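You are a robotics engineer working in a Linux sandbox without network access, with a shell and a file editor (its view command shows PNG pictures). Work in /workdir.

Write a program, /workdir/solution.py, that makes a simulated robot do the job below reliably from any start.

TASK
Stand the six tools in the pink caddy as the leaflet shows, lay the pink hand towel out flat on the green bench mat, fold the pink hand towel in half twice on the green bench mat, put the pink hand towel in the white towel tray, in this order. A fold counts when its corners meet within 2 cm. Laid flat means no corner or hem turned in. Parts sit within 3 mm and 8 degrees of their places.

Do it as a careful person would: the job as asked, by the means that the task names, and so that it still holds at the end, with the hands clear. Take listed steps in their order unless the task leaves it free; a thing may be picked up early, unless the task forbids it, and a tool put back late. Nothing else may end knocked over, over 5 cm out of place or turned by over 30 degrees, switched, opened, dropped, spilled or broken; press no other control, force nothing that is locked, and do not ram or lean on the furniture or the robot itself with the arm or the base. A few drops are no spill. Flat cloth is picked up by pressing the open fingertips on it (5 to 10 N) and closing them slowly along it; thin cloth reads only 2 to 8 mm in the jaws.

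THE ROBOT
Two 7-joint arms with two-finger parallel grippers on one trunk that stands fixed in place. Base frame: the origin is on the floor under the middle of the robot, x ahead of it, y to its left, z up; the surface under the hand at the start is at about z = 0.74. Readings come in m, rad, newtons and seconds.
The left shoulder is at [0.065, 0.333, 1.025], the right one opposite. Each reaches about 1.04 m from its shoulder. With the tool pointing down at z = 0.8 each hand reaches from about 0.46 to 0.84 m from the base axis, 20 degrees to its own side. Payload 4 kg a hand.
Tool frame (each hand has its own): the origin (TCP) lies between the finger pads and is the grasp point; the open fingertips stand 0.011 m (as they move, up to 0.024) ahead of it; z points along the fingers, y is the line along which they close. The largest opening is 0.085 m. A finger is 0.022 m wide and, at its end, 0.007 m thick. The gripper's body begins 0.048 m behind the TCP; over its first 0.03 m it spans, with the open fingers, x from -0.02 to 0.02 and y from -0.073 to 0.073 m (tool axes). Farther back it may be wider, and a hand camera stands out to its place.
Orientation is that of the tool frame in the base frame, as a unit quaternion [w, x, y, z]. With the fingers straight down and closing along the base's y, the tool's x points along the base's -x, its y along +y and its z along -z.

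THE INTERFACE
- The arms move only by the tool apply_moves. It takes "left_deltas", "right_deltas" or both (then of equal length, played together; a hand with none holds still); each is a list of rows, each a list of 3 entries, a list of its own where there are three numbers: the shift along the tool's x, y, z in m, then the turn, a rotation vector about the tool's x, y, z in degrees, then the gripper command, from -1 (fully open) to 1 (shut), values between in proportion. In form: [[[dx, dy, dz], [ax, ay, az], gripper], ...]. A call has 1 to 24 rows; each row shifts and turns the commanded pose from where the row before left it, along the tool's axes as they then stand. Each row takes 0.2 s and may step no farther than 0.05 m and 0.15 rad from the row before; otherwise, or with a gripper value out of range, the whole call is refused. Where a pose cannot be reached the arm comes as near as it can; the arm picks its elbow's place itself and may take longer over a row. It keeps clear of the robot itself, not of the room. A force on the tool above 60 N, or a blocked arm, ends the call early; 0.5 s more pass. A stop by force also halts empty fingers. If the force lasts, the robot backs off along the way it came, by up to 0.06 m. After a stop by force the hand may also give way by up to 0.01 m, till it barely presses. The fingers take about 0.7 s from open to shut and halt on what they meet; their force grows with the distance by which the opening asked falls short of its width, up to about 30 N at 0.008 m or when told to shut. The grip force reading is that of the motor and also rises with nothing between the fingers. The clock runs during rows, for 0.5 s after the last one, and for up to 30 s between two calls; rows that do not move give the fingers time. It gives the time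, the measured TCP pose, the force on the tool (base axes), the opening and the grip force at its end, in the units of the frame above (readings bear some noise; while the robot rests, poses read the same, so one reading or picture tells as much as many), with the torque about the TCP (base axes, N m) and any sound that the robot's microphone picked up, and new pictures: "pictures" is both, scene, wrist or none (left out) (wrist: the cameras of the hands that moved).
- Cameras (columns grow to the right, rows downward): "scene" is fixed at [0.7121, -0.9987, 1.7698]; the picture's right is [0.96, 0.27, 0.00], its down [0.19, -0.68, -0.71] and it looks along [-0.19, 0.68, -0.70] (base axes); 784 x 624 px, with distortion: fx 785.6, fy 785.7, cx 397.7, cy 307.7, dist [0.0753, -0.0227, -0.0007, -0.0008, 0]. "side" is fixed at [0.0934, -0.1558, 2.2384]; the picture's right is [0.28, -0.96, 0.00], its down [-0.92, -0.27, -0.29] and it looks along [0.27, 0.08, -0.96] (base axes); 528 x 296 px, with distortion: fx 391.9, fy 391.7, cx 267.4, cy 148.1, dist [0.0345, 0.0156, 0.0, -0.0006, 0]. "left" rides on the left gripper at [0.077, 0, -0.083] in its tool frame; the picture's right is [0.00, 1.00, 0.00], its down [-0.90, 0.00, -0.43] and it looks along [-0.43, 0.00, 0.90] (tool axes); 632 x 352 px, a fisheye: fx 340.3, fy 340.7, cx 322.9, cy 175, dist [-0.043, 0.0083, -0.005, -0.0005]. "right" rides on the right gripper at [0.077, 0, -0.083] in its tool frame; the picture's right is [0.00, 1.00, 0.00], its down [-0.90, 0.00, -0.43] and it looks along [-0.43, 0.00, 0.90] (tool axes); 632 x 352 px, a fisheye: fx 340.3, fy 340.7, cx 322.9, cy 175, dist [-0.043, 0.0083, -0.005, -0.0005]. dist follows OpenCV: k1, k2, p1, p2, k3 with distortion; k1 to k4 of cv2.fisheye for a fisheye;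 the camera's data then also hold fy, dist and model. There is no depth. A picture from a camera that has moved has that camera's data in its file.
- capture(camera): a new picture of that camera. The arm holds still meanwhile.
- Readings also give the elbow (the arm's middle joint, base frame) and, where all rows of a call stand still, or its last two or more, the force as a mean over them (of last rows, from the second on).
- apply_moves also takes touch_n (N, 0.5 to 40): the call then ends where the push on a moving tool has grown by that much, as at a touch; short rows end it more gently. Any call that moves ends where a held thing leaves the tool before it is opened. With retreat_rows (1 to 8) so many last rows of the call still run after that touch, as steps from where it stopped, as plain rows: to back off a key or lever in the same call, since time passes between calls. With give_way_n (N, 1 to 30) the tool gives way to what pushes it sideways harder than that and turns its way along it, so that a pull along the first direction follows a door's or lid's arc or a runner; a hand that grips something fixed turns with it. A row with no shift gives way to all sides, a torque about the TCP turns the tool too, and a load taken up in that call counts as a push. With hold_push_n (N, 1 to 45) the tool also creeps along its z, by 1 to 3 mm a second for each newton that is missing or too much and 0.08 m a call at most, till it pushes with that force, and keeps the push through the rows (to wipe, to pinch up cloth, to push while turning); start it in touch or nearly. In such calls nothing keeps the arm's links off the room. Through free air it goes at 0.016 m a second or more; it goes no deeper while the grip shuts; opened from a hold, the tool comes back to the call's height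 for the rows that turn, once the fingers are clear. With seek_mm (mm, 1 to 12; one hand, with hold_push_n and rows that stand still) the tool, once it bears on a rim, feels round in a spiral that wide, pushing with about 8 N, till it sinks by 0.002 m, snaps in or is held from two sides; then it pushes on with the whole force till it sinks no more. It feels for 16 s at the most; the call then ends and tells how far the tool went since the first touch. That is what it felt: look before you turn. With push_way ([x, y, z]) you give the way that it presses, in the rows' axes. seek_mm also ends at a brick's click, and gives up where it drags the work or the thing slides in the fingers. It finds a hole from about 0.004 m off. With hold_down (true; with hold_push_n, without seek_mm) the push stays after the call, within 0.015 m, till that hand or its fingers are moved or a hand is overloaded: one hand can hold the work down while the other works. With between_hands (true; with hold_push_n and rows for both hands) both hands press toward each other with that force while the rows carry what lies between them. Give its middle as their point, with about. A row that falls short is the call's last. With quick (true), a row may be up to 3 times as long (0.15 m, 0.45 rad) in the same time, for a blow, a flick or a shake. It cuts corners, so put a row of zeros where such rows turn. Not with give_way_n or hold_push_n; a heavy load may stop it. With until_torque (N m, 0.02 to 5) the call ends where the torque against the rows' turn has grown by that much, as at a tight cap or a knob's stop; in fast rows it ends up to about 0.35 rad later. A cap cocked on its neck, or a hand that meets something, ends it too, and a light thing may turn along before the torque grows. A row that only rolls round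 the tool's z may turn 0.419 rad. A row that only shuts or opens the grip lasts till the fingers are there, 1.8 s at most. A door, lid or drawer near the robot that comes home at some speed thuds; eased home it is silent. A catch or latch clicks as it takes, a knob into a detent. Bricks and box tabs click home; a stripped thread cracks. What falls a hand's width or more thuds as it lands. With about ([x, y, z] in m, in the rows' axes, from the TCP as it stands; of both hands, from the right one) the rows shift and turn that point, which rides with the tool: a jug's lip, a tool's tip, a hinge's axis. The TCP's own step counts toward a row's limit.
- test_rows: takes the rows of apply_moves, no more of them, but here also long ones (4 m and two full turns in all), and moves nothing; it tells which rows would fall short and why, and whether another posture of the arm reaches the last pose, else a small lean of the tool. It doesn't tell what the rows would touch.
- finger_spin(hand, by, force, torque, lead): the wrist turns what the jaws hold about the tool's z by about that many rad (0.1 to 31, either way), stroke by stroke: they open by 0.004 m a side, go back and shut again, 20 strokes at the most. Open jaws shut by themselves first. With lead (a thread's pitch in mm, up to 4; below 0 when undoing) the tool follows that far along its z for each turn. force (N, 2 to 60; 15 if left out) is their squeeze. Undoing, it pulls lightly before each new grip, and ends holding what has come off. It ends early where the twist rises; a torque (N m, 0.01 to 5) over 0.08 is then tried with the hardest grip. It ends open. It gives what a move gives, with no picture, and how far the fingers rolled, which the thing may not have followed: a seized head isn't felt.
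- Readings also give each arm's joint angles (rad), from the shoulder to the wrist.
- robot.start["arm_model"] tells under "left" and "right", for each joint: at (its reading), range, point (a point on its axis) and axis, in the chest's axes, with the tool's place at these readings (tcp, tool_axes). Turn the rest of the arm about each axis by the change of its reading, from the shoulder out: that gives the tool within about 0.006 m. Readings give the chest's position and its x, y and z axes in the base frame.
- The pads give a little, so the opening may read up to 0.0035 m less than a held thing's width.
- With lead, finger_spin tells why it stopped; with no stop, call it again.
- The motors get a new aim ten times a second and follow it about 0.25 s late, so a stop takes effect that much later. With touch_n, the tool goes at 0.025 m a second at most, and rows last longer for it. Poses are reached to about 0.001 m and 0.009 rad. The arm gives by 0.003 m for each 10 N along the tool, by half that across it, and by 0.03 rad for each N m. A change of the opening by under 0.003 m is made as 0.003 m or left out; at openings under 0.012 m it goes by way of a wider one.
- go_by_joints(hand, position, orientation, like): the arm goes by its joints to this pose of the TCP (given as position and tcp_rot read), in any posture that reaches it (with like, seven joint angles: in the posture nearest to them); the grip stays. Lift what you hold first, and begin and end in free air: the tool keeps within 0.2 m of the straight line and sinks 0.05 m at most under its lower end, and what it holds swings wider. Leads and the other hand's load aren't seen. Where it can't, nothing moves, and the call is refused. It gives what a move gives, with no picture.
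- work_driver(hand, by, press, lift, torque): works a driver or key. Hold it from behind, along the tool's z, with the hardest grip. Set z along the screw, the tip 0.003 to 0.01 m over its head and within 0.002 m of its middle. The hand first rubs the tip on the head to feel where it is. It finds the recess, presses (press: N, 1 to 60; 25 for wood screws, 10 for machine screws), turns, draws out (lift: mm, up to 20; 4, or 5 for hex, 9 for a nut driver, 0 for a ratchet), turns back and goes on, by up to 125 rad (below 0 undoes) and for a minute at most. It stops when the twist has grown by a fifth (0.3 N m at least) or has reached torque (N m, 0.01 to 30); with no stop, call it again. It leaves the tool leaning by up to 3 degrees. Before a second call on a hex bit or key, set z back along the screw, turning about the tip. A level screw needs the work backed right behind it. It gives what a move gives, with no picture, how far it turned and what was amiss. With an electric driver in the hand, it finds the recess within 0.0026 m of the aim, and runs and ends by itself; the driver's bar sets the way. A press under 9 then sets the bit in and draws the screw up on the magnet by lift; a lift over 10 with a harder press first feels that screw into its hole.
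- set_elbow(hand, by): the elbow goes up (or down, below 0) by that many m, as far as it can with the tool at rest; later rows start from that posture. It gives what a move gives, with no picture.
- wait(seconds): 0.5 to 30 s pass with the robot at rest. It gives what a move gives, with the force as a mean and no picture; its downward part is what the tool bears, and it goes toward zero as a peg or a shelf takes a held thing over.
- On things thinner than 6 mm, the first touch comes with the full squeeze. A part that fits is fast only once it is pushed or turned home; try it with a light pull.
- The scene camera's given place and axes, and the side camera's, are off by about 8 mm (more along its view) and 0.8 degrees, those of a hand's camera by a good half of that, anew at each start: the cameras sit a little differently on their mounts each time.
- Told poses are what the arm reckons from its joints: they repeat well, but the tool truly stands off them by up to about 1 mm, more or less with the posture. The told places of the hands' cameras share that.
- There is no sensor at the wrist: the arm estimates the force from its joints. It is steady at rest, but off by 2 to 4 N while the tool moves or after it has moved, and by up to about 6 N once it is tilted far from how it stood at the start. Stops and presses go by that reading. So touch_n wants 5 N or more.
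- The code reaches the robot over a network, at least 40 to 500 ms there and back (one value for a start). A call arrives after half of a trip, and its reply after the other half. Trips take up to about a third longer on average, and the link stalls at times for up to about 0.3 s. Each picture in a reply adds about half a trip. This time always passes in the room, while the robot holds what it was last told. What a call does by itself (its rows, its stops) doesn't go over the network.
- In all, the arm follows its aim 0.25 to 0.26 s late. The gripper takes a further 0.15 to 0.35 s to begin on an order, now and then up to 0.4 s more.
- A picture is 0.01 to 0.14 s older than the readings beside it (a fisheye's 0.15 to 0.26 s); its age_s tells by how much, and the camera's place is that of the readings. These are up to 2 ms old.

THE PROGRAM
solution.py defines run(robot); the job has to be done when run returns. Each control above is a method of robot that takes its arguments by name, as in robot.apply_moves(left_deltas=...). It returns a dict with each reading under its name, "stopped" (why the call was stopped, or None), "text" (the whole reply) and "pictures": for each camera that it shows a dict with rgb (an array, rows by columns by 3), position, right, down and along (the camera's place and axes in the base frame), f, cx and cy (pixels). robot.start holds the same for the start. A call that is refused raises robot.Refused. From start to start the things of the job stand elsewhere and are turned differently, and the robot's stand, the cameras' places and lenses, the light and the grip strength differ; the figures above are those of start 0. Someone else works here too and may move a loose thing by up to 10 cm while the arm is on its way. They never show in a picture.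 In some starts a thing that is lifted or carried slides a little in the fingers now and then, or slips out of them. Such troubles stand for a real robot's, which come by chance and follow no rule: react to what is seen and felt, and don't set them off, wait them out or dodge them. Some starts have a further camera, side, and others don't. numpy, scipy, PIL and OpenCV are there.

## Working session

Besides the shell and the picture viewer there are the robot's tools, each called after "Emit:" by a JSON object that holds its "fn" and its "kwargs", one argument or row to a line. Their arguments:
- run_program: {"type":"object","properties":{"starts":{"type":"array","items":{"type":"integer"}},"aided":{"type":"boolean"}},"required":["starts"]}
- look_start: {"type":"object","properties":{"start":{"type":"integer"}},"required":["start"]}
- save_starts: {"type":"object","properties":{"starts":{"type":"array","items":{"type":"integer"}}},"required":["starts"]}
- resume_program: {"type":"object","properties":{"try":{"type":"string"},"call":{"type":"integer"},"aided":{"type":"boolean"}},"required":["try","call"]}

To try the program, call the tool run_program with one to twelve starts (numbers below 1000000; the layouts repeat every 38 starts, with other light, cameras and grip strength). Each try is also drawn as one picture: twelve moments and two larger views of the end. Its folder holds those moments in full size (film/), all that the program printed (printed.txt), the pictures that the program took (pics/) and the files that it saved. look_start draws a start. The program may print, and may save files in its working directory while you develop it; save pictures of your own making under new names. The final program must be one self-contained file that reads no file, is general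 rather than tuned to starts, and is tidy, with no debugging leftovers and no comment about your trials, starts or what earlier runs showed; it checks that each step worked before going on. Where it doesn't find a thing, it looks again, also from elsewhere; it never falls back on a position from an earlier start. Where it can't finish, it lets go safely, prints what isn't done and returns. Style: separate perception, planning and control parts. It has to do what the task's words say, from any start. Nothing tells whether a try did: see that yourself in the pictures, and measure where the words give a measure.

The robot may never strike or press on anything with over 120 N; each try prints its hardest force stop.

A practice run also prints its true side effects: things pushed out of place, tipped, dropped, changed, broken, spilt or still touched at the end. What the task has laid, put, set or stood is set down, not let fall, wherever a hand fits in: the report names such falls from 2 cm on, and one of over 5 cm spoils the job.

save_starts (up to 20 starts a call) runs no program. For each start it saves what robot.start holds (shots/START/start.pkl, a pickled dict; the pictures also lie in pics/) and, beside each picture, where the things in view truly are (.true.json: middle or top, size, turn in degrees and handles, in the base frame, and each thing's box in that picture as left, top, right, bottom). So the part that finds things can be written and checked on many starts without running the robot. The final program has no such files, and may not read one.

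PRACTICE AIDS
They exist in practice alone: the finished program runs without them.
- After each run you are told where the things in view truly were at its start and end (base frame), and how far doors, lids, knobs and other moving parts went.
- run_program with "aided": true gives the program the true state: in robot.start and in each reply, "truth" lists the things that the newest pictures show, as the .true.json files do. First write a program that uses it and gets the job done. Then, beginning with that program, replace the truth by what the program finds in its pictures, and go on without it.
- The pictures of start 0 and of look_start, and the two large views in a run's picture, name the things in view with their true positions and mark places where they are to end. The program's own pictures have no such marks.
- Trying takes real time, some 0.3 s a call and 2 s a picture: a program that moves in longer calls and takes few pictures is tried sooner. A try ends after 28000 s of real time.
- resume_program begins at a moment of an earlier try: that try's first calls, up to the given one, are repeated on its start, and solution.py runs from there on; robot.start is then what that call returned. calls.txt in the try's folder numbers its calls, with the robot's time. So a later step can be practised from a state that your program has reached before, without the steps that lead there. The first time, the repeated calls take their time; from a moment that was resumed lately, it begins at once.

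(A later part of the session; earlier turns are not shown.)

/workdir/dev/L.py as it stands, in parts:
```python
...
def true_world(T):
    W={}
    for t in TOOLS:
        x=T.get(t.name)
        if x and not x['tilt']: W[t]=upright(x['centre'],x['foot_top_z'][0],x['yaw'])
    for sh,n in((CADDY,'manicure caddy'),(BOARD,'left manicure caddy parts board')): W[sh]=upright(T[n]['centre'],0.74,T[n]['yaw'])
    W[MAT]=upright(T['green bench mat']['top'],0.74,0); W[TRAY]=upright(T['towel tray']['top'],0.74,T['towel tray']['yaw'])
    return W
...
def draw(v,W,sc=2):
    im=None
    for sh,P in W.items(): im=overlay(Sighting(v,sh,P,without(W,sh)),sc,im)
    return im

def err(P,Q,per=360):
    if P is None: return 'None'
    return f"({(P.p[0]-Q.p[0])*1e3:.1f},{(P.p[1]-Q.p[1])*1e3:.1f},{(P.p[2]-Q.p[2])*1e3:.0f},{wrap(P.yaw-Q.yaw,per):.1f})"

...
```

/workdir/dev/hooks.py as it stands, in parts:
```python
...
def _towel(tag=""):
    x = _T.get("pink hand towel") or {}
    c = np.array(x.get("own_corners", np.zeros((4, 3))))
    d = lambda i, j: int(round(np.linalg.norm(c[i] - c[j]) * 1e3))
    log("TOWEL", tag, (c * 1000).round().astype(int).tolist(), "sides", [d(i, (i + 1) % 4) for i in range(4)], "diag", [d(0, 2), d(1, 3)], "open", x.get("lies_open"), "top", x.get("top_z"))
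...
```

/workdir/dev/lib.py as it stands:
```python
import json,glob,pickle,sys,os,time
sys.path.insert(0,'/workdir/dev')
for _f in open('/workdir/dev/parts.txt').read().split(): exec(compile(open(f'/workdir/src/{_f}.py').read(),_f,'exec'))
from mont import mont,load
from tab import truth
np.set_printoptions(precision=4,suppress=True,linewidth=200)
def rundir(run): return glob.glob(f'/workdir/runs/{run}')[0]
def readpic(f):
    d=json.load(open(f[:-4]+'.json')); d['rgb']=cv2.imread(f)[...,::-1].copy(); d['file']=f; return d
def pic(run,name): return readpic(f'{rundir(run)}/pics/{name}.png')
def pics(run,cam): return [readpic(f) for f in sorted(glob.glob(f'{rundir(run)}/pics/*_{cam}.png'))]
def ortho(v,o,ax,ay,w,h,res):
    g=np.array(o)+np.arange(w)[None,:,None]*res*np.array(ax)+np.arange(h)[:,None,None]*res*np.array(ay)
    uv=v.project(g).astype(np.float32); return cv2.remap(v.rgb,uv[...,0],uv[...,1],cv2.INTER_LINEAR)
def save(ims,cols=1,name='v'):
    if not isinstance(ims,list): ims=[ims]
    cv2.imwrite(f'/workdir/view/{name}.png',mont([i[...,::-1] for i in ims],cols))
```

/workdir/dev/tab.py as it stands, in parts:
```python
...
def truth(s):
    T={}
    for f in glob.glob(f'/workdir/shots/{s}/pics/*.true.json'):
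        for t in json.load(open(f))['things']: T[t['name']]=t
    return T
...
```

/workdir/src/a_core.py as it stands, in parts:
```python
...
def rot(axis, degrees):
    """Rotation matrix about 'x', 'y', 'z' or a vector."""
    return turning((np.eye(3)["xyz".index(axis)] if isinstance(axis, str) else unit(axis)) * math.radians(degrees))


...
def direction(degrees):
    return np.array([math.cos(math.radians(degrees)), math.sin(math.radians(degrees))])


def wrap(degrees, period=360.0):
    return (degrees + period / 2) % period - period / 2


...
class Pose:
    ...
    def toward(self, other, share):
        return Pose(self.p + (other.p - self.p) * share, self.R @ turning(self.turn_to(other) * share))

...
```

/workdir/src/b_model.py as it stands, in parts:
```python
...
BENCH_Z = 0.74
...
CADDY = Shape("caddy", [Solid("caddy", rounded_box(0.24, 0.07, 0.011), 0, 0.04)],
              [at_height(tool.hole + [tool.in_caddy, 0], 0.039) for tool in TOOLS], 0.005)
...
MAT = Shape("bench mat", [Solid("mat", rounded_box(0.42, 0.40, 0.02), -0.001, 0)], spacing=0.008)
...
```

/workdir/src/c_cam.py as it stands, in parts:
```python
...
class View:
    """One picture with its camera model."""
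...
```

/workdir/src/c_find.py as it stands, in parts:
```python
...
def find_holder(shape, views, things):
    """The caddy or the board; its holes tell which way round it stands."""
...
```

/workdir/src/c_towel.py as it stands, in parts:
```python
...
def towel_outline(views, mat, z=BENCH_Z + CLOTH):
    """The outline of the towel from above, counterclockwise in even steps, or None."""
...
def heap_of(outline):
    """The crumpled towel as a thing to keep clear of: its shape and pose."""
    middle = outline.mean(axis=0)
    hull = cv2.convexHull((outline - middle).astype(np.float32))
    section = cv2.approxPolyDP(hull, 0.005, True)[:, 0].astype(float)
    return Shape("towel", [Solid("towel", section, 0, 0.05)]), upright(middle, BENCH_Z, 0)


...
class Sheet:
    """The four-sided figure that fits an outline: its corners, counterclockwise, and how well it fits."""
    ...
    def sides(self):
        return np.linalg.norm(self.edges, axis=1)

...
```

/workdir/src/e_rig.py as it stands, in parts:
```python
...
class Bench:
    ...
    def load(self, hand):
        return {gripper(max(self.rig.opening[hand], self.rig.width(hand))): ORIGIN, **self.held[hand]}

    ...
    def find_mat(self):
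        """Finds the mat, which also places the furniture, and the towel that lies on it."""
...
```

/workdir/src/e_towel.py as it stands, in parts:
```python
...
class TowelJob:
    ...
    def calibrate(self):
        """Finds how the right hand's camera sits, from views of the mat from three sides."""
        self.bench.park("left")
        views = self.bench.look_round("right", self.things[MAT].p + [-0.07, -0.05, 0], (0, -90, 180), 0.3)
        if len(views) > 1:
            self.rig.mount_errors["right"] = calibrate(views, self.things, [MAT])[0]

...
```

View /workdir/view/v.png

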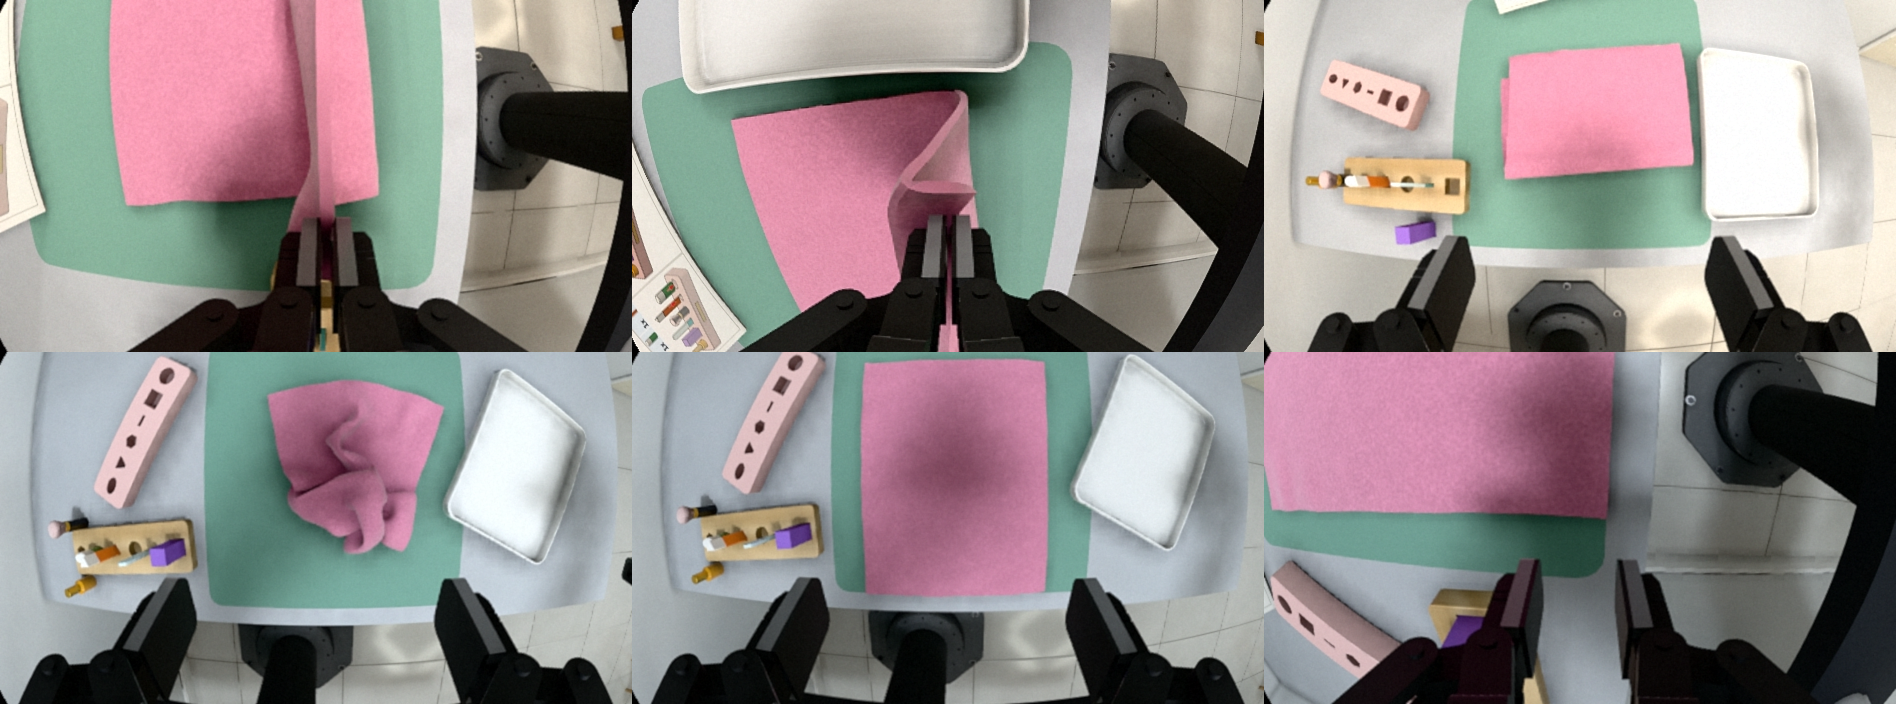

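```bash
cd /workdir && cat > dev/t25.py <<'EOF'
exec(open('/workdir/dev/L.py').read())
for f in sorted(sum([glob.glob(f'/workdir/runs/{p}/d*_towel.pkl') for p in sys.argv[1:]],[])):
    d=pickle.load(open(f,'rb')); w=d.get('ways')
    if not w: continue
    s=Sheet(d['outline']); c=np.array(d['truth']['pink hand towel']['own_corners'])[:,:2]
    k=s.toward(w[-1]); sides=np.roll(s.sides,-k)*1e3
    if len(w)==1:
        e=[np.abs(rot('z',-w[0])[:2,:2]@(c[i]-c[3-i]))*1e3 for i in (0,1)]; side=np.argsort([c[i]@direction(w[0]+90) for i in(0,1)])[::-1]
        print('F1',f[23:-10],'hem %.0f crease %.0f L %.0f R %.0f'%(sides[0],sides[2],sides[1],sides[3]),'dent %.0f blunt %.0f share %.3f'%(s.dent*1e3,s.bluntness.max()*1e3,s.share),'true',[e[i].round().tolist() for i in side])
    else:
        q=c@rot('z',w[1])[:2,:2]*1e3; hem=1 if wrap(w[0]-w[1])>0 else 3
        print('F2',f[23:-10],'open %.0f crease %.0f hem %.0f back %.0f'%(sides[0],sides[2],sides[hem],sides[4-hem]),'dent %.0f blunt %.0f share %.3f'%(s.dent*1e3,s.bluntness.max()*1e3,s.share),'true along %.0f lat %.0f max %.0f'%(*np.ptp(q,axis=0),max(np.linalg.norm(a-b) for a in q for b in q)))
EOF
timeout 100 python3 dev/t25.py '067_*' '065_*' | sort -s -k1,1
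```

```text
F1 62/d253 hem 287 crease 279 L 180 R 175 dent 7 blunt 9 share 0.506 true [[9.0, 14.0], [6.0, 10.0]]
F1 100/d134 hem 279 crease 285 L 179 R 174 dent 6 blunt 7 share 0.502 true [[9.0, 8.0], [10.0, 6.0]]
F1 103/d089 hem 278 crease 278 L 177 R 177 dent 7 blunt 9 share 0.496 true [[3.0, 6.0], [16.0, 13.0]]
F1 76/d066 hem 288 crease 277 L 176 R 178 dent 4 blunt 5 share 0.504 true [[7.0, 11.0], [5.0, 13.0]]
F1 77/d086 hem 283 crease 279 L 175 R 178 dent 5 blunt 7 share 0.499 true [[9.0, 9.0], [3.0, 11.0]]
F1 79/d066 hem 285 crease 280 L 176 R 176 dent 5 blunt 6 share 0.501 true [[9.0, 10.0], [4.0, 11.0]]
F1 81/d086 hem 286 crease 282 L 189 R 192 dent 12 blunt 13 share 0.540 true [[36.0, 10.0], [35.0, 6.0]]
F1 83/d090 hem 285 crease 278 L 175 R 179 dent 4 blunt 6 share 0.502 true [[4.0, 7.0], [5.0, 9.0]]
F1 84/d088 hem 286 crease 279 L 178 R 175 dent 4 blunt 6 share 0.502 true [[1.0, 12.0], [7.0, 9.0]]
F1 90/d089 hem 287 crease 279 L 175 R 174 dent 5 blunt 7 share 0.498 true [[3.0, 11.0], [8.0, 9.0]]
F1 95/d065 hem 285 crease 279 L 177 R 173 dent 5 blunt 7 share 0.497 true [[4.0, 9.0], [8.0, 5.0]]
F1 96/d113 hem 286 crease 278 L 179 R 174 dent 6 blunt 8 share 0.502 true [[1.0, 13.0], [4.0, 7.0]]
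F2 62/d276 open 175 crease 175 hem 148 back 137 dent 4 blunt 6 share 0.251 true along 10 lat 5 max 11
F2 62/d291 open 174 crease 171 hem 145 back 137 dent 5 blunt 7 share 0.244 true along 8 lat 8 max 9
F2 62/d310 open 180 crease 174 hem 147 back 136 dent 5 blunt 7 share 0.251 true along 9 lat 17 max 17
F2 100/d157 open 176 crease 173 hem 147 back 140 dent 3 blunt 5 share 0.252 true along 9 lat 9 max 13
F2 100/d172 open 182 crease 165 hem 146 back 138 dent 5 blunt 8 share 0.247 true along 15 lat 9 max 17
F2 100/d193 open 180 crease 173 hem 144 back 131 dent 4 blunt 5 share 0.245 true along 14 lat 9 max 17
F2 100/d216 open 178 crease 175 hem 136 back 135 dent 4 blunt 6 share 0.240 true along 9 lat 9 max 11
F2 103/d112 open 186 crease 180 hem 150 back 132 dent 9 blunt 12 share 0.257 true along 10 lat 12 max 16
F2 103/d126 open 186 crease 179 hem 150 back 133 dent 9 blunt 12 share 0.257 true along 11 lat 11 max 16
F2 103/d147 open 191 crease 173 hem 145 back 130 dent 7 blunt 10 share 0.248 true along 15 lat 13 max 15
F2 103/d170 open 189 crease 175 hem 141 back 132 dent 7 blunt 10 share 0.246 true along 19 lat 16 max 24
F2 76/d089 open 185 crease 180 hem 143 back 137 dent 9 blunt 11 share 0.254 true along 15 lat 16 max 20
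F2 76/d103 open 186 crease 186 hem 143 back 136 dent 11 blunt 15 share 0.258 true along 16 lat 17 max 21
F2 76/d124 open 189 crease 172 hem 137 back 139 dent 11 blunt 14 share 0.249 true along 15 lat 18 max 21
F2 76/d147 open 188 crease 173 hem 136 back 138 dent 9 blunt 10 share 0.248 true along 15 lat 16 max 20
F2 77/d109 open 190 crease 184 hem 146 back 138 dent 15 blunt 18 share 0.262 true along 10 lat 18 max 19
F2 79/d089 open 183 crease 184 hem 145 back 135 dent 9 blunt 12 share 0.257 true along 12 lat 14 max 17
F2 79/d103 open 180 crease 195 hem 148 back 136 dent 12 blunt 14 share 0.262 true along 13 lat 15 max 19
F2 79/d124 open 188 crease 174 hem 135 back 139 dent 9 blunt 13 share 0.249 true along 18 lat 18 max 25
F2 79/d146 open 190 crease 172 hem 135 back 137 dent 8 blunt 12 share 0.246 true along 26 lat 17 max 28
F2 83/d113 open 185 crease 180 hem 149 back 134 dent 9 blunt 13 share 0.258 true along 12 lat 11 max 13
F2 83/d125 open 187 crease 181 hem 151 back 133 dent 8 blunt 11 share 0.261 true along 12 lat 11 max 13
F2 83/d146 open 192 crease 166 hem 141 back 139 dent 11 blunt 15 share 0.250 true along 15 lat 15 max 19
F2 83/d169 open 194 crease 168 hem 125 back 140 dent 9 blunt 13 share 0.237 true along 19 lat 15 max 23
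F2 84/d111 open 187 crease 188 hem 138 back 137 dent 10 blunt 14 share 0.258 true along 9 lat 9 max 11
F2 84/d125 open 181 crease 179 hem 145 back 137 dent 7 blunt 9 share 0.254 true along 10 lat 10 max 11
F2 84/d146 open 184 crease 174 hem 143 back 129 dent 6 blunt 9 share 0.243 true along 12 lat 9 max 13
F2 84/d169 open 186 crease 171 hem 138 back 132 dent 7 blunt 11 share 0.241 true along 10 lat 9 max 11
F2 90/d112 open 187 crease 184 hem 141 back 139 dent 9 blunt 12 share 0.259 true along 11 lat 15 max 19
F2 90/d126 open 184 crease 177 hem 146 back 138 dent 6 blunt 8 share 0.256 true along 11 lat 15 max 19
F2 90/d147 open 184 crease 173 hem 142 back 131 dent 7 blunt 10 share 0.244 true along 13 lat 12 max 17
F2 90/d170 open 180 crease 173 hem 133 back 131 dent 4 blunt 6 share 0.235 true along 10 lat 14 max 15
F2 95/d088 open 181 crease 178 hem 136 back 141 dent 5 blunt 7 share 0.250 true along 6 lat 11 max 11
F2 95/d103 open 179 crease 172 hem 137 back 142 dent 5 blunt 7 share 0.246 true along 6 lat 11 max 11
F2 95/d124 open 187 crease 174 hem 129 back 135 dent 7 blunt 10 share 0.239 true along 8 lat 13 max 15
F2 95/d147 open 187 crease 174 hem 134 back 129 dent 5 blunt 8 share 0.237 true along 8 lat 14 max 15
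F2 96/d136 open 189 crease 187 hem 145 back 136 dent 11 blunt 15 share 0.262 true along 8 lat 10 max 11
F2 96/d150 open 184 crease 179 hem 148 back 136 dent 8 blunt 10 share 0.257 true along 7 lat 10 max 11
F2 96/d171 open 193 crease 173 hem 140 back 139 dent 13 blunt 16 share 0.252 true along 11 lat 13 max 14
F2 96/d194 open 191 crease 171 hem 141 back 137 dent 11 blunt 14 share 0.251 true along 14 lat 16 max 17
```

```bash
cd /workdir && for r in 067_start76 067_start77 067_start79 067_start83 067_start103 067_start84 067_start90 067_start95 067_start96 067_start100 065_start62; do echo -n "${r:9} "; grep -A22 "kind F2" runs/$r/log.txt | grep -E "CARRY|CORNER" | head -3 | sed 's/^ *[0-9.]* *[0-9]* //; s/cost [0-9.]*//; s/CARRY//; s/kind F2//; s/CORNER/|/' | tr '\n' ' ' | cut -c1-230; echo; done
```

```text
76  right [ 0.5439 -0.1477  0.7632] yaw 180  way 89.73369732522427  | [ 2.  -1.5] true [[-10.3, 1.1], [2.7, -3.8]] | [-5.5  3. ] true [[-3.6, -2.8], [-14.6, 3.2]] 

77  right [ 0.6852 -0.209   0.7632] yaw -176  way 93.50829355212682  | [-1.  -0.5] true [[-9.9, -0.3], [0.9, -2.9]] | [3.5 3.5] true [[0.6, -4.6], [-8.9, 3.9]] 

79  right [ 0.664  -0.2368  0.7632] yaw 180  way 89.98844568100766  | [ 3. -3.] true [[-9.0, 2.0], [2.0, -2.0]] | [-0.5  1. ] true [[1.0, -7.0], [-10.0, 3.0]] 

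83  right [ 0.6576 -0.0386  0.7632] yaw -178  way 91.8363596871781  | [ 1. -1.] true [[-5.0, -0.8], [3.8, -6.1]] | [0.5 2. ] true [[-4.3, -1.0], [-11.4, 1.8]] 

103  right [ 0.5544 -0.0529  0.7632] yaw -179  way 91.16165075240087  | [0. 2.] true [[-10.2, 4.6], [2.5, -11.7]] | [7.5 2. ] true [[5.4, -1.0], [-0.7, 1.9]] 

84  right [ 0.4307 -0.1462  0.7632] yaw 179  way 89.35576968962151  | [0.  5.5] true [[2.6, -0.4], [-9.4, 0.7]] | [-3.5  6.5] true [[-14.6, 8.2], [-5.5, 2.3]] 

90  right [ 0.4345 -0.1238  0.7632] yaw 179  way 89.31115765802215  | [0.5 3.5] true [[2.1, 1.3], [-8.9, -1.5]] | [-1.5 -0.5] true [[-9.3, 0.0], [-0.2, -8.9]] 

95  right [ 0.4757 -0.1907  0.7632] yaw 178  way 88.42495137270568  | [3. 8.] true [[1.4, -3.7], [-7.4, 0.6]] | [-9. 11.] true [[-21.1, 10.1], [-15.9, 2.3]] 

96  right [ 0.3221 -0.2128  0.765 ] yaw -179  way 89.1603137170891  | [5.  3.5] true [[4.2, -3.4], [-8.8, -2.2]] | [-3.   5.5] true [[-12.0, 1.0], [-5.0, -1.9]] 

100  right [0.6029 0.0427 0.7632] yaw 0  way -89.99749405037707  | [2.  5.3] true [[-0.9, -6.9], [-8.9, 2.1]] | [-4. 11.] true [[-17.9, 12.0], [-8.9, 3.0]] 

62  right [0.6051 0.0616 0.7632] yaw 0  way -89.76417558712448  | [-1.5  6. ] true [[0.9, -9.0], [-13.1, -0.1]] | [0.  4.5] true [[-14.2, 4.4], [-4.3, -0.7]] 
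```

```bash
cd /workdir && cat src/c_find.py src/c_fit.py; ls -d runs/*start42*; grep -v "  #" runs/*start42/log.txt | cut -c1-230 | head -30
```

```text
# ---------------------------------------------------------------- finding things


class Chart:
    """A grid over a part of the bench; rows run along x, columns along y."""

    def __init__(self, low, high, cell):
        self.low, self.cell = np.array(low[:2], float), cell
        self.xy = np.moveaxis(np.mgrid[low[0]:high[0]:cell, low[1]:high[1]:cell], 0, -1)

    def index(self, xy):
        """Column and row of places on the bench."""
        return ((np.asarray(xy)[..., :2] - self.low) / self.cell)[..., ::-1]

    def place(self, index):
        return self.low + np.asarray(index, float)[..., ::-1] * self.cell

    def shows(self, views, colours, z):
        points = at_height(self.xy, z)
        return np.max([view.shows(colour, points) for view in views for colour in colours], axis=0)


def bench_chart(mat, cell):
    return Chart(mat.p[:2] + [BENCH_FRONT - 0.02, -0.75], mat.p[:2] + [0.26, 0.63], cell)


def off_footprint(shape, pose, xy):
    """How far places on the bench lie outside an upright thing's footprint; below 0 inside."""
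    solid = shape.solids[0]
    return (pose.to_local(at_height(xy, 0.0))[..., :2] @ solid.normals[:-2, :2].T - solid.offsets[:-2]).max(axis=-1)


def best_stamp(shape, evidence, chart, yaws, band, ring):
    """Where the footprint has most evidence in a band inside its rim and least in a ring outside.

    Gives the pose and the difference of the two means.
    """
    count = math.ceil((np.linalg.norm(shape.footprint, axis=1).max() + ring) / chart.cell)
    stamp = np.moveaxis(np.mgrid[-count:count + 1, -count:count + 1], 0, -1) * chart.cell
    best = (None, -np.inf)
    for yaw in yaws:
        depth = off_footprint(shape, upright((0, 0), 0, yaw), stamp)
        inside, outside = ramp(depth, -band, 0, chart.cell), ramp(depth, 0, ring, chart.cell)
        kernel = (inside / inside.sum() - outside / outside.sum()).astype(np.float32)
        score = cv2.filter2D(evidence.astype(np.float32), -1, kernel, borderType=cv2.BORDER_CONSTANT)
        cell = np.unravel_index(score.argmax(), score.shape)
        if score[cell] > best[1]:
            best = (upright(chart.xy[cell], BENCH_Z, yaw), float(score[cell]))
    return best


def find_mat(views):
    chart = Chart((0.0, -0.8), (1.2, 0.8), 0.005)
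    pose, score = best_stamp(MAT, chart.shows(views, ("mat", "towel"), BENCH_Z), chart, [0], 0.06, 0.04)
    return pose if score > 0.2 else None


def find_holder(shape, views, things):
    """The caddy or the board; its holes tell which way round it stands."""
    chart = bench_chart(things[MAT], 0.004)
    evidence = chart.shows(views, [shape.solids[0].colour], BENCH_Z + 0.7 * shape.height)
    pose, score = best_stamp(shape, evidence, chart, range(0, 180, 4), 0.025, 0.02)
    if score < 0.25:
        return None
    fits = [track(shape, pose @ Pose(np.zeros(3), rot("z", turn)), views, things, (12, 8, 5, 3, 2), (0.01, 0.01, 0.1))
            for turn in (0, 180)]
    pose, fit = max(fits, key=lambda found: found[1].met)
    return pose if fit.share > 0.25 else None


def find_tray(view, mat):
    """The tray, by the thin bright line of its rim."""
    chart = bench_chart(mat, 0.0025)
    _, saturation, light = view.image_tones
    ridge = cv2.morphologyEx(np.log(light), cv2.MORPH_TOPHAT, np.ones((7, 7), np.uint8))
    ridge = np.minimum(ridge / 0.1, 1.0) * (saturation < 0.15) * (light > 0.7) * view.usable
    evidence = sample(ridge.astype(np.float32), view.project(at_height(chart.xy, BENCH_Z + TRAY.height)))
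    pose, score = best_stamp(TRAY, evidence, chart, np.arange(-90, 90, 1.5), 0.004, 0.012)
    return pose if score > 0.25 else None


def likeness(tool, feet, axis, views):
    """How well the views show a tool with its foot at each of these places and its top along the axis."""
    score = {solid.colour: np.zeros(len(feet)) for solid in tool.solids}
    count = {solid.colour: np.zeros(len(feet)) for solid in tool.solids}
    for view in views:
        front = view.pose.p - feet - axis * tool.height / 2
        front = unit(front - (front @ axis)[:, None] * axis)
        side = np.cross(axis, front)
        for solid in tool.solids:
            near, far = solid.offsets[:-2].min(), np.linalg.norm(solid.corners[:, :2], axis=1).max() + 0.004
            probes = [(feet + z * axis + near * front, [feet + z * axis + sign * far * side for sign in (-1, 1)], 1)
                      for z in np.arange(solid.z0 + 0.004, solid.z1, 0.008)]
            if solid is tool.solids[-1]:
                top = feet + tool.height * axis
                probes.append((top, [top - far * front + 0.003 * axis], 3))
            for inside, outside, weight in probes:
                beside = 0 if solid.colour == "white" else np.mean([view.shows(solid.colour, p) for p in outside], axis=0)
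                score[solid.colour] += weight * view.shows(solid.colour, inside) * (1 - 0.7 * beside)
                count[solid.colour] += weight * view.covers(inside)
    shares = [score[colour] / (count[colour] + 1) for colour in score]
    return (np.mean(shares, axis=0) + np.min(shares, axis=0)) / 2


def tool_guesses(tool, views, things):
    """Poses worth a closer look: in either socket, standing loose, lying."""
    guesses = [socket(tool, holder, things[holder]) for holder in (BOARD, CADDY) if holder in things]
    xy = bench_chart(things[MAT], 0.003).xy.reshape(-1, 2)
    key = [solid for solid in tool.solids if solid.colour != "white"][-1]
    stances = [[upright((0, 0), BENCH_Z, 0)], [lying(tool, (0, 0), bearing) for bearing in range(0, 360, 12)]]
    for poses in stances:
        spots = at_height(xy, poses[0].to_world(key.centre)[2])
        spots = spots[np.mean([view.shows(key.colour, spots) for view in views], axis=0) > 0.55 - 0.1 * min(len(views), 3)]
        spots = spots[::len(spots) * len(poses) // 20000 + 1]
        if len(spots):
            feet = [spots - pose.R @ key.centre for pose in poses]
            scores = np.array([likeness(tool, f, pose.R[:, 2], views) for f, pose in zip(feet, poses)])
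            k, i = np.unravel_index(scores.argmax(), scores.shape)
            turns = [0] if len(poses) > 1 else range(0, tool.symmetry, ROUND if tool.symmetry == ROUND else tool.symmetry // 8)
            if scores[k, i] > 0.2:
                guesses += [Pose(feet[k][i], poses[k].R @ rot("z", turn)) for turn in turns]
    return guesses


def stands(pose):
    return pose.R[2, 2] > 0.9


def find_tool(tool, views, things):
    """The pose of a tool that the views bear out best, or None."""
    best, most = None, 0.0
    for guess in tool_guesses(tool, views, things):
        in_socket = stands(guess) and guess.p[2] > BENCH_Z + BOARD_FLOOR / 2
        pose, fit = track(tool, guess, views, things, leeway=(0.001, 0.001, 0.01) if in_socket else (0.005, 0.005, 0.2))
        if in_socket:
            possible = np.linalg.norm(pose.p - guess.p) < 0.005
        else:
            possible = not stands(pose) or all(off_footprint(holder, things[holder], pose.p) > 0
                                               for holder in (BOARD, CADDY) if holder in things)
        colours = likeness(tool, pose.p[None], pose.R[:, 2], views)[0]
        score = colours * fit.share * math.sqrt(fit.met)
        if possible and fit.met >= 20 and fit.share > 0.25 and colours > 0.2 and score > most:
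            best, most = pose, score
    return best


def find_held(tool, held, hand, view, tipped):
    """How a tool sits in the hand that gripped it as held; None if the view does not show it there.

    It may have slid along its length, or tipped between the pads. Both are read from the order of
    its colours along its middle line.
    """
    rays = (hand @ held).to_world(np.outer(np.arange(-0.06, tool.height + 0.04, 0.0005), UP))
    rays = rays[view.covers(rays) > 0.5]
    shown = {solid.colour: view.shows(solid.colour, rays) for solid in tool.solids}
    background = 1 - np.max([shown[colour] for colour in shown if colour not in ("white", "glass")], axis=0)
    far = view.pose.p + 3 * (rays - view.pose.p)
    pivot = Pose(held.to_world(UP * (tool.grip_height + 0.012)))

    def agreement(slide, tip):
        pose = pivot @ Pose(np.zeros(3), rot("y", tip)) @ pivot.inverse() @ held @ Pose(-slide * UP)
        eye, ends = (hand @ pose).to_local(view.pose.p), (hand @ pose).to_local(far)
        match, covered = background.copy(), np.zeros(len(rays), bool)
        for solid in tool.solids:
            hit = solid.hides(eye, ends)
            match[hit], covered = shown[solid.colour][hit], covered | hit
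        return match.sum() - (12 if tipped else 100) * (tip != 0) - 100 * abs(slide), match[covered].sum() / (covered.sum() + 1), pose

    _, share, pose = max(itertools.starmap(agreement, itertools.product(np.arange(-0.008, 0.032, 0.001), range(-20, 21))),
                         key=lambda found: found[0])
    return pose if share > 0.4 else None


# ---------------------------------------------------------------- fitting models to edges


@dataclass
class Sighting:
    """One thing in one view: where it is thought to be, and what may stand before it."""
    view: View
    shape: Shape
    pose: Pose
    others: dict = field(default_factory=dict)
    camera: Pose = None


def in_sight(points, eye, things, swell=0.0):
    """Which of the points are hidden by none of the things (shapes with their poses)."""
    shown = np.ones(len(points), bool)
    for shape, pose in things.items():
        shown &= ~shape.hides(pose.to_local(eye), pose.to_local(points), swell)
    return shown


def expected_edges(sighting):
    """The visible edges of a thing: points, directions, colour, a point on their inner side, and kind."""
    shape, pose, camera = sighting.shape, sighting.pose, sighting.camera or sighting.view.pose
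    eye = pose.to_local(camera.p)
    edges = []
    lines = [(solid, solid.outline(eye, shape.spacing), "outline") for solid in shape.solids]
    if getattr(shape, "creased", None):
        lines.append((shape.creased, shape.creased.creases(eye, shape.spacing / 2), "crease"))
    for solid, (points, along), kind in lines:
        shown = in_sight(pose.to_world(points), camera.p, sighting.others, 0.0005)
        for other in shape.solids:
            if other is not solid:
                shown &= ~other.hides(eye, points, -0.0004)
        edges.append((points[shown], along[shown], solid.colour, solid.centre, kind))
    for rim in shape.holes:
        points, along = points_along(rim, np.roll(rim, -1, axis=0), 0.002)
        shown = in_sight(pose.to_world(points), camera.p, sighting.others, 0.0015)
        edges.append((points[shown], along[shown], shape.solids[0].colour, rim.mean(axis=0), "hole"))
    return [edge for edge in edges if len(edge[0])]


def measure_edges(sighting, reach):
    """Seeks each expected edge point across its edge, up to reach pixels away.

    Gives the points in the thing's frame, their normals in the picture, where along these each
    was found, and how clearly (0 to 1).
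    """
    view, pose = sighting.view, sighting.pose
    steps = np.arange(-reach - 2.5, reach + 2.51, 0.5)
    found = [(np.zeros((0, 3)), np.zeros((0, 2)), np.zeros(0), np.zeros(0))]
    for points, along, colour, middle, kind in expected_edges(sighting):
        pixels = view.project(pose.to_world(points), sighting.camera)
        tangent = unit(view.project(pose.to_world(points + 1e-4 * along), sighting.camera) - pixels)
        normal = tangent[:, ::-1] * [1, -1]
        inward = view.project(pose.to_world(points + 0.01 * (middle - points)), sighting.camera) - pixels
        normal *= np.where(((normal * inward).sum(axis=1) > 0) == (kind == "hole"), 1, -1)[:, None]
        keep = np.min([sample(view.usable, pixels + t * normal) for t in (-3, 3)], axis=0) > 0.99
        if not keep.any():
            continue
        points, pixels, tangent, normal = points[keep], pixels[keep], tangent[keep], normal[keep]
        line = pixels[:, None] + steps[:, None] * normal[:, None]
        profile = np.mean([sample(view.image, line + t * tangent[:, None]) for t in (-1, 0, 1)], axis=0)
        change = profile[:, 6:-4] - profile[:, 4:-6]
        level = profile[:, :-10].mean(axis=-1) + profile[:, 10:].mean(axis=-1) + 30
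        match = colour_match(view.tones(profile), colour)
        if kind == "hole":
            slope, gate = np.maximum(-change.mean(axis=-1), 0), match[:, :-10]
        elif kind == "crease":
            slope, gate = np.linalg.norm(change, axis=-1), match[:, :-10] * match[:, 10:]
        else:
            slope, gate = np.linalg.norm(change, axis=-1), match[:, :-10] * (1 - match[:, 10:])
        peak = slope >= ndimage.maximum_filter1d(slope, 3, axis=1, mode="constant", cval=np.inf)
        clarity = np.minimum(slope / level / 0.02, 4.0) * gate * peak
        best = np.argmax(clarity * np.exp(-0.5 * (steps[5:-5] / reach) ** 2), axis=1).clip(1, slope.shape[1] - 2)
        rows = np.arange(len(best))
        before, top, after = (slope[rows, best + k] for k in (-1, 0, 1))
        offset = steps[5:-5][best] + 0.25 * np.clip((after - before) / (2 * top - before - after + 1e-6), -1, 1)
        found.append((points, normal, (pixels * normal).sum(axis=1) + offset, np.minimum(clarity[rows, best], 1.0)))
    return [np.concatenate(column) for column in zip(*found)]


@dataclass
class Fit:
    """The unknowns that were found, and how many edge points were expected and were met."""
    values: np.ndarray
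    expected: int
    met: int

    @property
    def share(self):
        return self.met / max(self.expected, 1)


def fit_edges(sightings_for, leeway, reaches=(8, 5, 3, 2)):
    """Finds the unknowns (zero give or take leeway) that lay the expected edges on the seen ones."""
    leeway = np.array(leeway, float)
    x = np.zeros(len(leeway))
    for reach in reaches:
        measured = [measure_edges(sighting, reach) for sighting in sightings_for(x * leeway)]
        clarity = np.concatenate([m[3] for m in measured])

        def misfit(x):
            return np.concatenate([(s.view.project(s.pose.to_world(points), s.camera) * normal).sum(axis=1) - place
                                   for s, (points, normal, place, _) in zip(sightings_for(x * leeway), measured)])

        error = misfit(x)
        J = np.array([(misfit(x + 1e-3 * e) - error) / 1e-3 for e in np.eye(len(x))]).T
        step = np.zeros(len(x))
        for scale in np.geomspace(reach, max(0.5, reach / 5), 6):
            weight = clarity / (1 + ((error + J @ step) / scale) ** 2) ** 2
            step = -np.linalg.solve(J.T @ (J * weight[:, None]) + np.eye(len(x)), J.T @ (weight * error) + x)
        x = x + step
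    return Fit(x * leeway, len(error), int(((np.abs(error + J @ step) < 1.2) & (clarity > 0.3)).sum()))


def slid(pose, values):
    """The pose after a shift (x, y) and a turn in the bench's plane."""
    return Pose(pose.p + [values[0], values[1], 0], rot("z", math.degrees(values[2])) @ pose.R)


def without(things, *shapes):
    return {shape: pose for shape, pose in things.items() if shape not in shapes and shape is not MAT}


def track(shape, pose, views, things, reaches=(8, 5, 3, 2), leeway=(0.004, 0.004, 0.1)):
    """Refines the pose of a thing on the bench. Gives the pose and the fit."""
    others = without(things, shape)
    if isinstance(shape, Tool) and shape.symmetry == ROUND and pose.R[2, 2] > 0.9:
        leeway = (leeway[0], leeway[1], 1e-4)
    fit = fit_edges(lambda x: [Sighting(view, shape, slid(pose, x), others) for view in views], leeway, reaches)
    return slid(pose, fit.values), fit


def calibrate(views, things, loose, reaches=(14, 10, 7, 5, 3, 2, 2)):
    """Finds how a camera sits off its told place, from the edges of caddy and mat.

    The poses of the loose things are found along with it. Gives the error, these poses and the fit.
    """
    def poses(x):
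        return {shape: slid(things[shape], x[6 + 3 * k:]) for k, shape in enumerate(loose)}

    def sightings(x):
        placed = {**things, **poses(x)}
        return [Sighting(view, shape, placed[shape], without(things, shape), view.told.nudged(x[:6]))
                for view in views for shape in (CADDY, MAT)]

    fit = fit_edges(sightings, [0.005] * 3 + [0.01] * 3 + [value for shape in loose for value in (0.01, 0.01, 1e-4 if shape is MAT else 0.03)], reaches)
    return fit.values[:6], poses(fit.values), fit
runs/014_start42
   0.0     0 NOTE variant 1
   0.0     1 mat [0.54  0.035 0.74 ] yaw 0.0 z [0. 0. 1.]
  17.5    17 find caddy [0.5734 0.4288 0.74  ] yaw -7.4 z [0. 0. 1.] TRUE [0.609, 0.422, 0.76] yaw 173.0 tilt 0 z [0.74, 0.78]
  17.5    18 find parts board [0.4274 0.3505 0.74  ] yaw -87.8 z [0. 0. 1.] TRUE [0.422, 0.348, 0.752] yaw -87.0 tilt 0 z [0.74, 0.764]
  31.7    35 calibrate [  4.3   2.6 -16.9   0.5  -8.3  -3.4   0.6  -3.3   6.4  -3.2  -8.2  -3.7] 436 / 1080
  41.7    46 find caddy [0.5728 0.4288 0.74  ] yaw -7.4 z [0. 0. 1.] TRUE [0.609, 0.422, 0.76] yaw 173.0 tilt 0 z [0.74, 0.78]
  41.7    48 find parts board [0.427  0.3506 0.74  ] yaw -88.1 z [0. 0. 1.] TRUE [0.422, 0.348, 0.752] yaw -87.0 tilt 0 z [0.74, 0.764]
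  56.2    65 calibrate [  4.9   2.7 -16.9   0.5  -9.   -4.2  -2.3  -2.8   6.8  -2.6  -7.9  -3.7] 448 / 1115
  66.1    75 find caddy [0.5735 0.4283 0.74  ] yaw -7.8 z [0. 0. 1.] TRUE [0.609, 0.422, 0.76] yaw 173.0 tilt 0 z [0.74, 0.78]
  66.1    75 find parts board [0.4275 0.3506 0.74  ] yaw -88.1 z [0. 0. 1.] TRUE [0.422, 0.348, 0.752] yaw -87.0 tilt 0 z [0.74, 0.764]
  66.1    75 SETBACK the hand's camera could not be set against the caddy
```

```bash
cd /workdir && ls runs/014_start42/pics | grep png | tr '\n' ' '; cat > dev/t26.py <<'EOF'
exec(open('/workdir/dev/L.py').read())
P=pics('014_start42','left'); g=View(P[0]).grey; V=[View(p,None,g) for p in P[1:5]]
W=true_world(truth(4)); print(W[MAT].p,W[CADDY].p,W[CADDY].yaw)
ims=[]
for v in V:
    t0=time.time(); p=find_holder(CADDY,[v],{MAT:W[MAT]}); print(err(p,W[CADDY]),find_mat([v]).p,time.time()-t0); ims.append(draw(v,{CADDY:p},1) if p else v.rgb)
print(err(find_holder(CADDY,V[1:],{MAT:W[MAT]}),W[CADDY]))
save(ims,2)
EOF
timeout 100 python3 dev/t26.py
```

```text
000_left.png 000_right.png 000_scene.png 000_side.png 005_left.png 007_left.png 010_left.png 013_left.png 016_left.png 018_left.png 021_left.png 024_left.png 027_left.png [0.538 0.03  0.74 ] [0.609 0.422 0.74 ] 173.0
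(0.1,-1.3,0,-0.7) [0.535 0.04  0.74 ] 0.29441332817077637
(1.4,1.1,0,-0.3) [0.545 0.04  0.74 ] 0.2914741039276123Traceback (most recent call last):
  File "/workdir/dev/t26.py", line 6, in <module>
    t0=time.time(); p=find_holder(CADDY,[v],{MAT:W[MAT]}); print(err(p,W[CADDY]),find_mat([v]).p,time.time()-t0); ims.append(draw(v,{CADDY:p},1) if p else v.rgb)
                                                                                 ^^^^^^^^^^^^^^^
AttributeError: 'NoneType' object has no attribute 'p'
```

View /workdir/view/v.png

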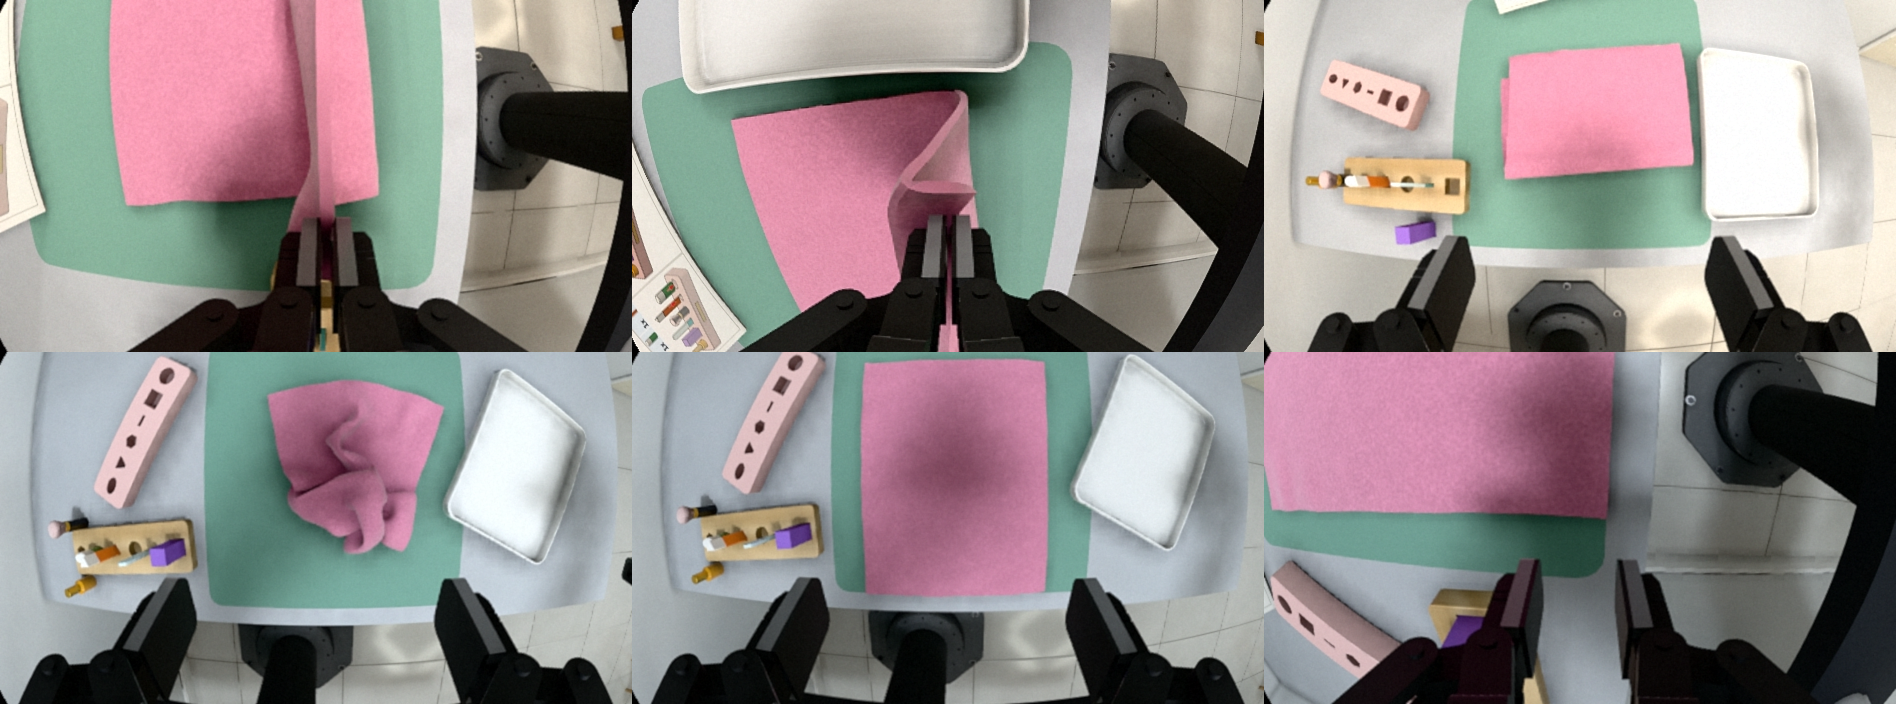

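```bash
cd /workdir && cat > dev/t26.py <<'EOF'
exec(open('/workdir/dev/L.py').read())
P=pics('014_start42','left'); g=View(P[0]).grey; V=[View(p,None,g) for p in P[1:5]]
W=true_world(truth(4)); S=[View(readpic(f)) for f in glob.glob('runs/014_start42/pics/000_*.png')]
mat=find_mat(S); o=towel_outline(S,mat,BENCH_Z+0.015); print(mat.p,o.min(0),o.max(0))
th={MAT:mat}; th.update([heap_of(o)]); ims=[]
for v in V:
    p=find_holder(CADDY,[v],th); print(err(p,W[CADDY])); ims.append(draw(v,{CADDY:p},1) if p else v.rgb)
p=find_holder(CADDY,V[1:],th); print(err(p,W[CADDY])); th[CADDY]=p
e,poses,fit=calibrate(V[1:],th,[CADDY,MAT]); print(e*1e3,fit.met,fit.expected,err(poses[CADDY],W[CADDY]),err(poses[MAT],W[MAT]))
save(ims,2)
EOF
timeout 100 python3 dev/t26.py; cat src/c_cam.py
```

```text
[0.54  0.035 0.74 ] [ 0.3891 -0.12  ] [0.665  0.1138]
(-35.6,6.8,0,179.6)
(1.1,1.1,0,-0.3)
None
(-0.3,-2.4,0,0.0)
None


# ======================================================================================
# Perception
# ======================================================================================


def grey_of(rgb, known=None):
    """The logarithm of the colour that the grey bench top has in a picture.

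    With the grey that the same camera showed before, only the brightness is found anew.
    """
    pixels = np.log(cv2.blur(rgb, (5, 5))[::4, ::4].reshape(-1, 3) + 6.0)
    pixels = pixels[pixels.mean(axis=1) > 4.2]
    grey = np.full(3, 5.1) if known is None else known
    for width in (0.25, 0.1, 0.05) if known is None else (0.06,):
        plain = pixels[np.ptp(pixels - grey, axis=1) < width]
        if len(plain) > 600:
            cast = np.median(plain - plain.mean(axis=1, keepdims=True), axis=0) if known is None else grey
            grey = cast - cast.mean() + np.median(plain.mean(axis=1))
    return grey


def ramp(value, low, high, soft):
    return np.clip((value - low) / soft + 0.5, 0, 1) * np.clip((high - value) / soft + 0.5, 0, 1)


def colour_match(tones, colour):
    """How well (0 to 1) the tones, as View.tones gives them, fit a named colour."""
    (hue, saturation, light), (hues, saturations, lights) = tones, COLOURS[colour]
    match = ramp(light, *lights, 0.06) * ramp(saturation, *saturations, 0.03)
    if hues:
        half = (hues[1] - hues[0]) / 2
        match = match * ramp(wrap(hue - hues[0] - half), -half, half, 3.0)
    return match.astype(np.float32)


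def sample(image, pixels):
    """Bilinear lookup at any array of pixel positions; 0 outside the picture."""
    flat = np.asarray(pixels, np.float32).reshape(-1, 2)
    grid = np.resize(flat, (len(flat) // 1024 + 1, 1024, 2))
    values = cv2.remap(image, grid, None, cv2.INTER_LINEAR).reshape((-1,) + image.shape[2:])
    return values[:len(flat)].reshape(np.shape(pixels)[:-1] + image.shape[2:])


class View:
    """One picture with its camera model."""

    def __init__(self, picture, mount_error=None, known_grey=None):
        self.rgb = np.ascontiguousarray(picture["rgb"], np.uint8)
        self.image = cv2.GaussianBlur(self.rgb.astype(np.float32), (0, 0), 0.7)
        self.grey = grey_of(self.rgb, known_grey)
        self.image_tones = self.tones(self.image)
        self.usable = np.ones(self.rgb.shape[:2], np.float32)
        self.matches = {}
        u, _, v = np.linalg.svd(np.array([picture["right"], picture["down"], picture["along"]], float).T)
        self.told = Pose(picture["position"], u @ v)
        self.pose = self.told if mount_error is None else self.told.nudged(mount_error)
        self.focal = np.array([picture["f"], picture.get("fy", picture["f"])], float)
        self.centre = np.array([picture["cx"], picture["cy"]], float)
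        self.dist = np.array(picture.get("dist", np.zeros(5)), float)
        self.fisheye = picture.get("model") == "fisheye"

    def tones(self, colours):
        """Hue (degrees), saturation and lightness, with the camera's colour cast taken out."""
        red, green, blue = np.moveaxis((colours + 6.0) * np.exp(-self.grey).astype(np.float32), -1, 0)
        light = np.maximum(np.maximum(red, green), blue)
        hue = np.degrees(np.arctan2(math.sqrt(3) * (green - blue), 2 * red - green - blue))
        return hue, (light - np.minimum(np.minimum(red, green), blue)) / (light + 0.03), light

    def match(self, colour):
        if colour not in self.matches:
            self.matches[colour] = colour_match(self.image_tones, colour) * self.usable
        return self.matches[colour]

    def blank_out(self, solids, pose, border):
        """Marks what these solids cover, and so many pixels around, as not to be used."""
        for solid in solids:
            hull = cv2.convexHull(np.round(self.project(pose.to_world(solid.corners))).astype(np.int32))
            cv2.fillConvexPoly(self.usable, hull, 0.0)
            cv2.polylines(self.usable, [hull], True, 0.0, 2 * border)
        self.matches = {}

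    def project(self, points, pose=None):
        X, k = (pose or self.pose).to_local(points), self.dist
        if self.fisheye:
            r = np.hypot(X[..., 0], X[..., 1]) + 1e-12
            t = np.minimum(np.arctan2(r, X[..., 2]), 1.5)
            t2 = t * t
            xy = X[..., :2] * (t * (1 + t2 * (k[0] + t2 * (k[1] + t2 * (k[2] + t2 * k[3])))) / r)[..., None]
        else:
            x, y = np.moveaxis(np.clip(X[..., :2] / np.maximum(X[..., 2:], 1e-3), -1.5, 1.5), -1, 0)
            r2 = x * x + y * y
            gain = 1 + r2 * (k[0] + r2 * (k[1] + r2 * k[4]))
            xy = np.stack([x * gain + 2 * k[2] * x * y + k[3] * (r2 + 2 * x * x),
                           y * gain + 2 * k[3] * x * y + k[2] * (r2 + 2 * y * y)], axis=-1)
        return xy * self.focal + self.centre

    def shows(self, colour, points):
        return sample(self.match(colour), self.project(points))

    def covers(self, points):
        return sample(self.usable, self.project(points))Traceback (most recent call last):
  File "/workdir/dev/t26.py", line 9, in <module>
    e,poses,fit=calibrate(V[1:],th,[CADDY,MAT]); print(e*1e3,fit.met,fit.expected,err(poses[CADDY],W[CADDY]),err(poses[MAT],W[MAT]))
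                ~~~~~~~~~^^^^^^^^^^^^^^^^^^^^^^
  File "c_fit", line 150, in calibrate
  File "c_fit", line 102, in fit_edges
  File "c_fit", line 146, in sightings
  File "c_fit", line 143, in poses
  File "c_fit", line 121, in slid
AttributeError: 'NoneType' object has no attribute 'p'
```

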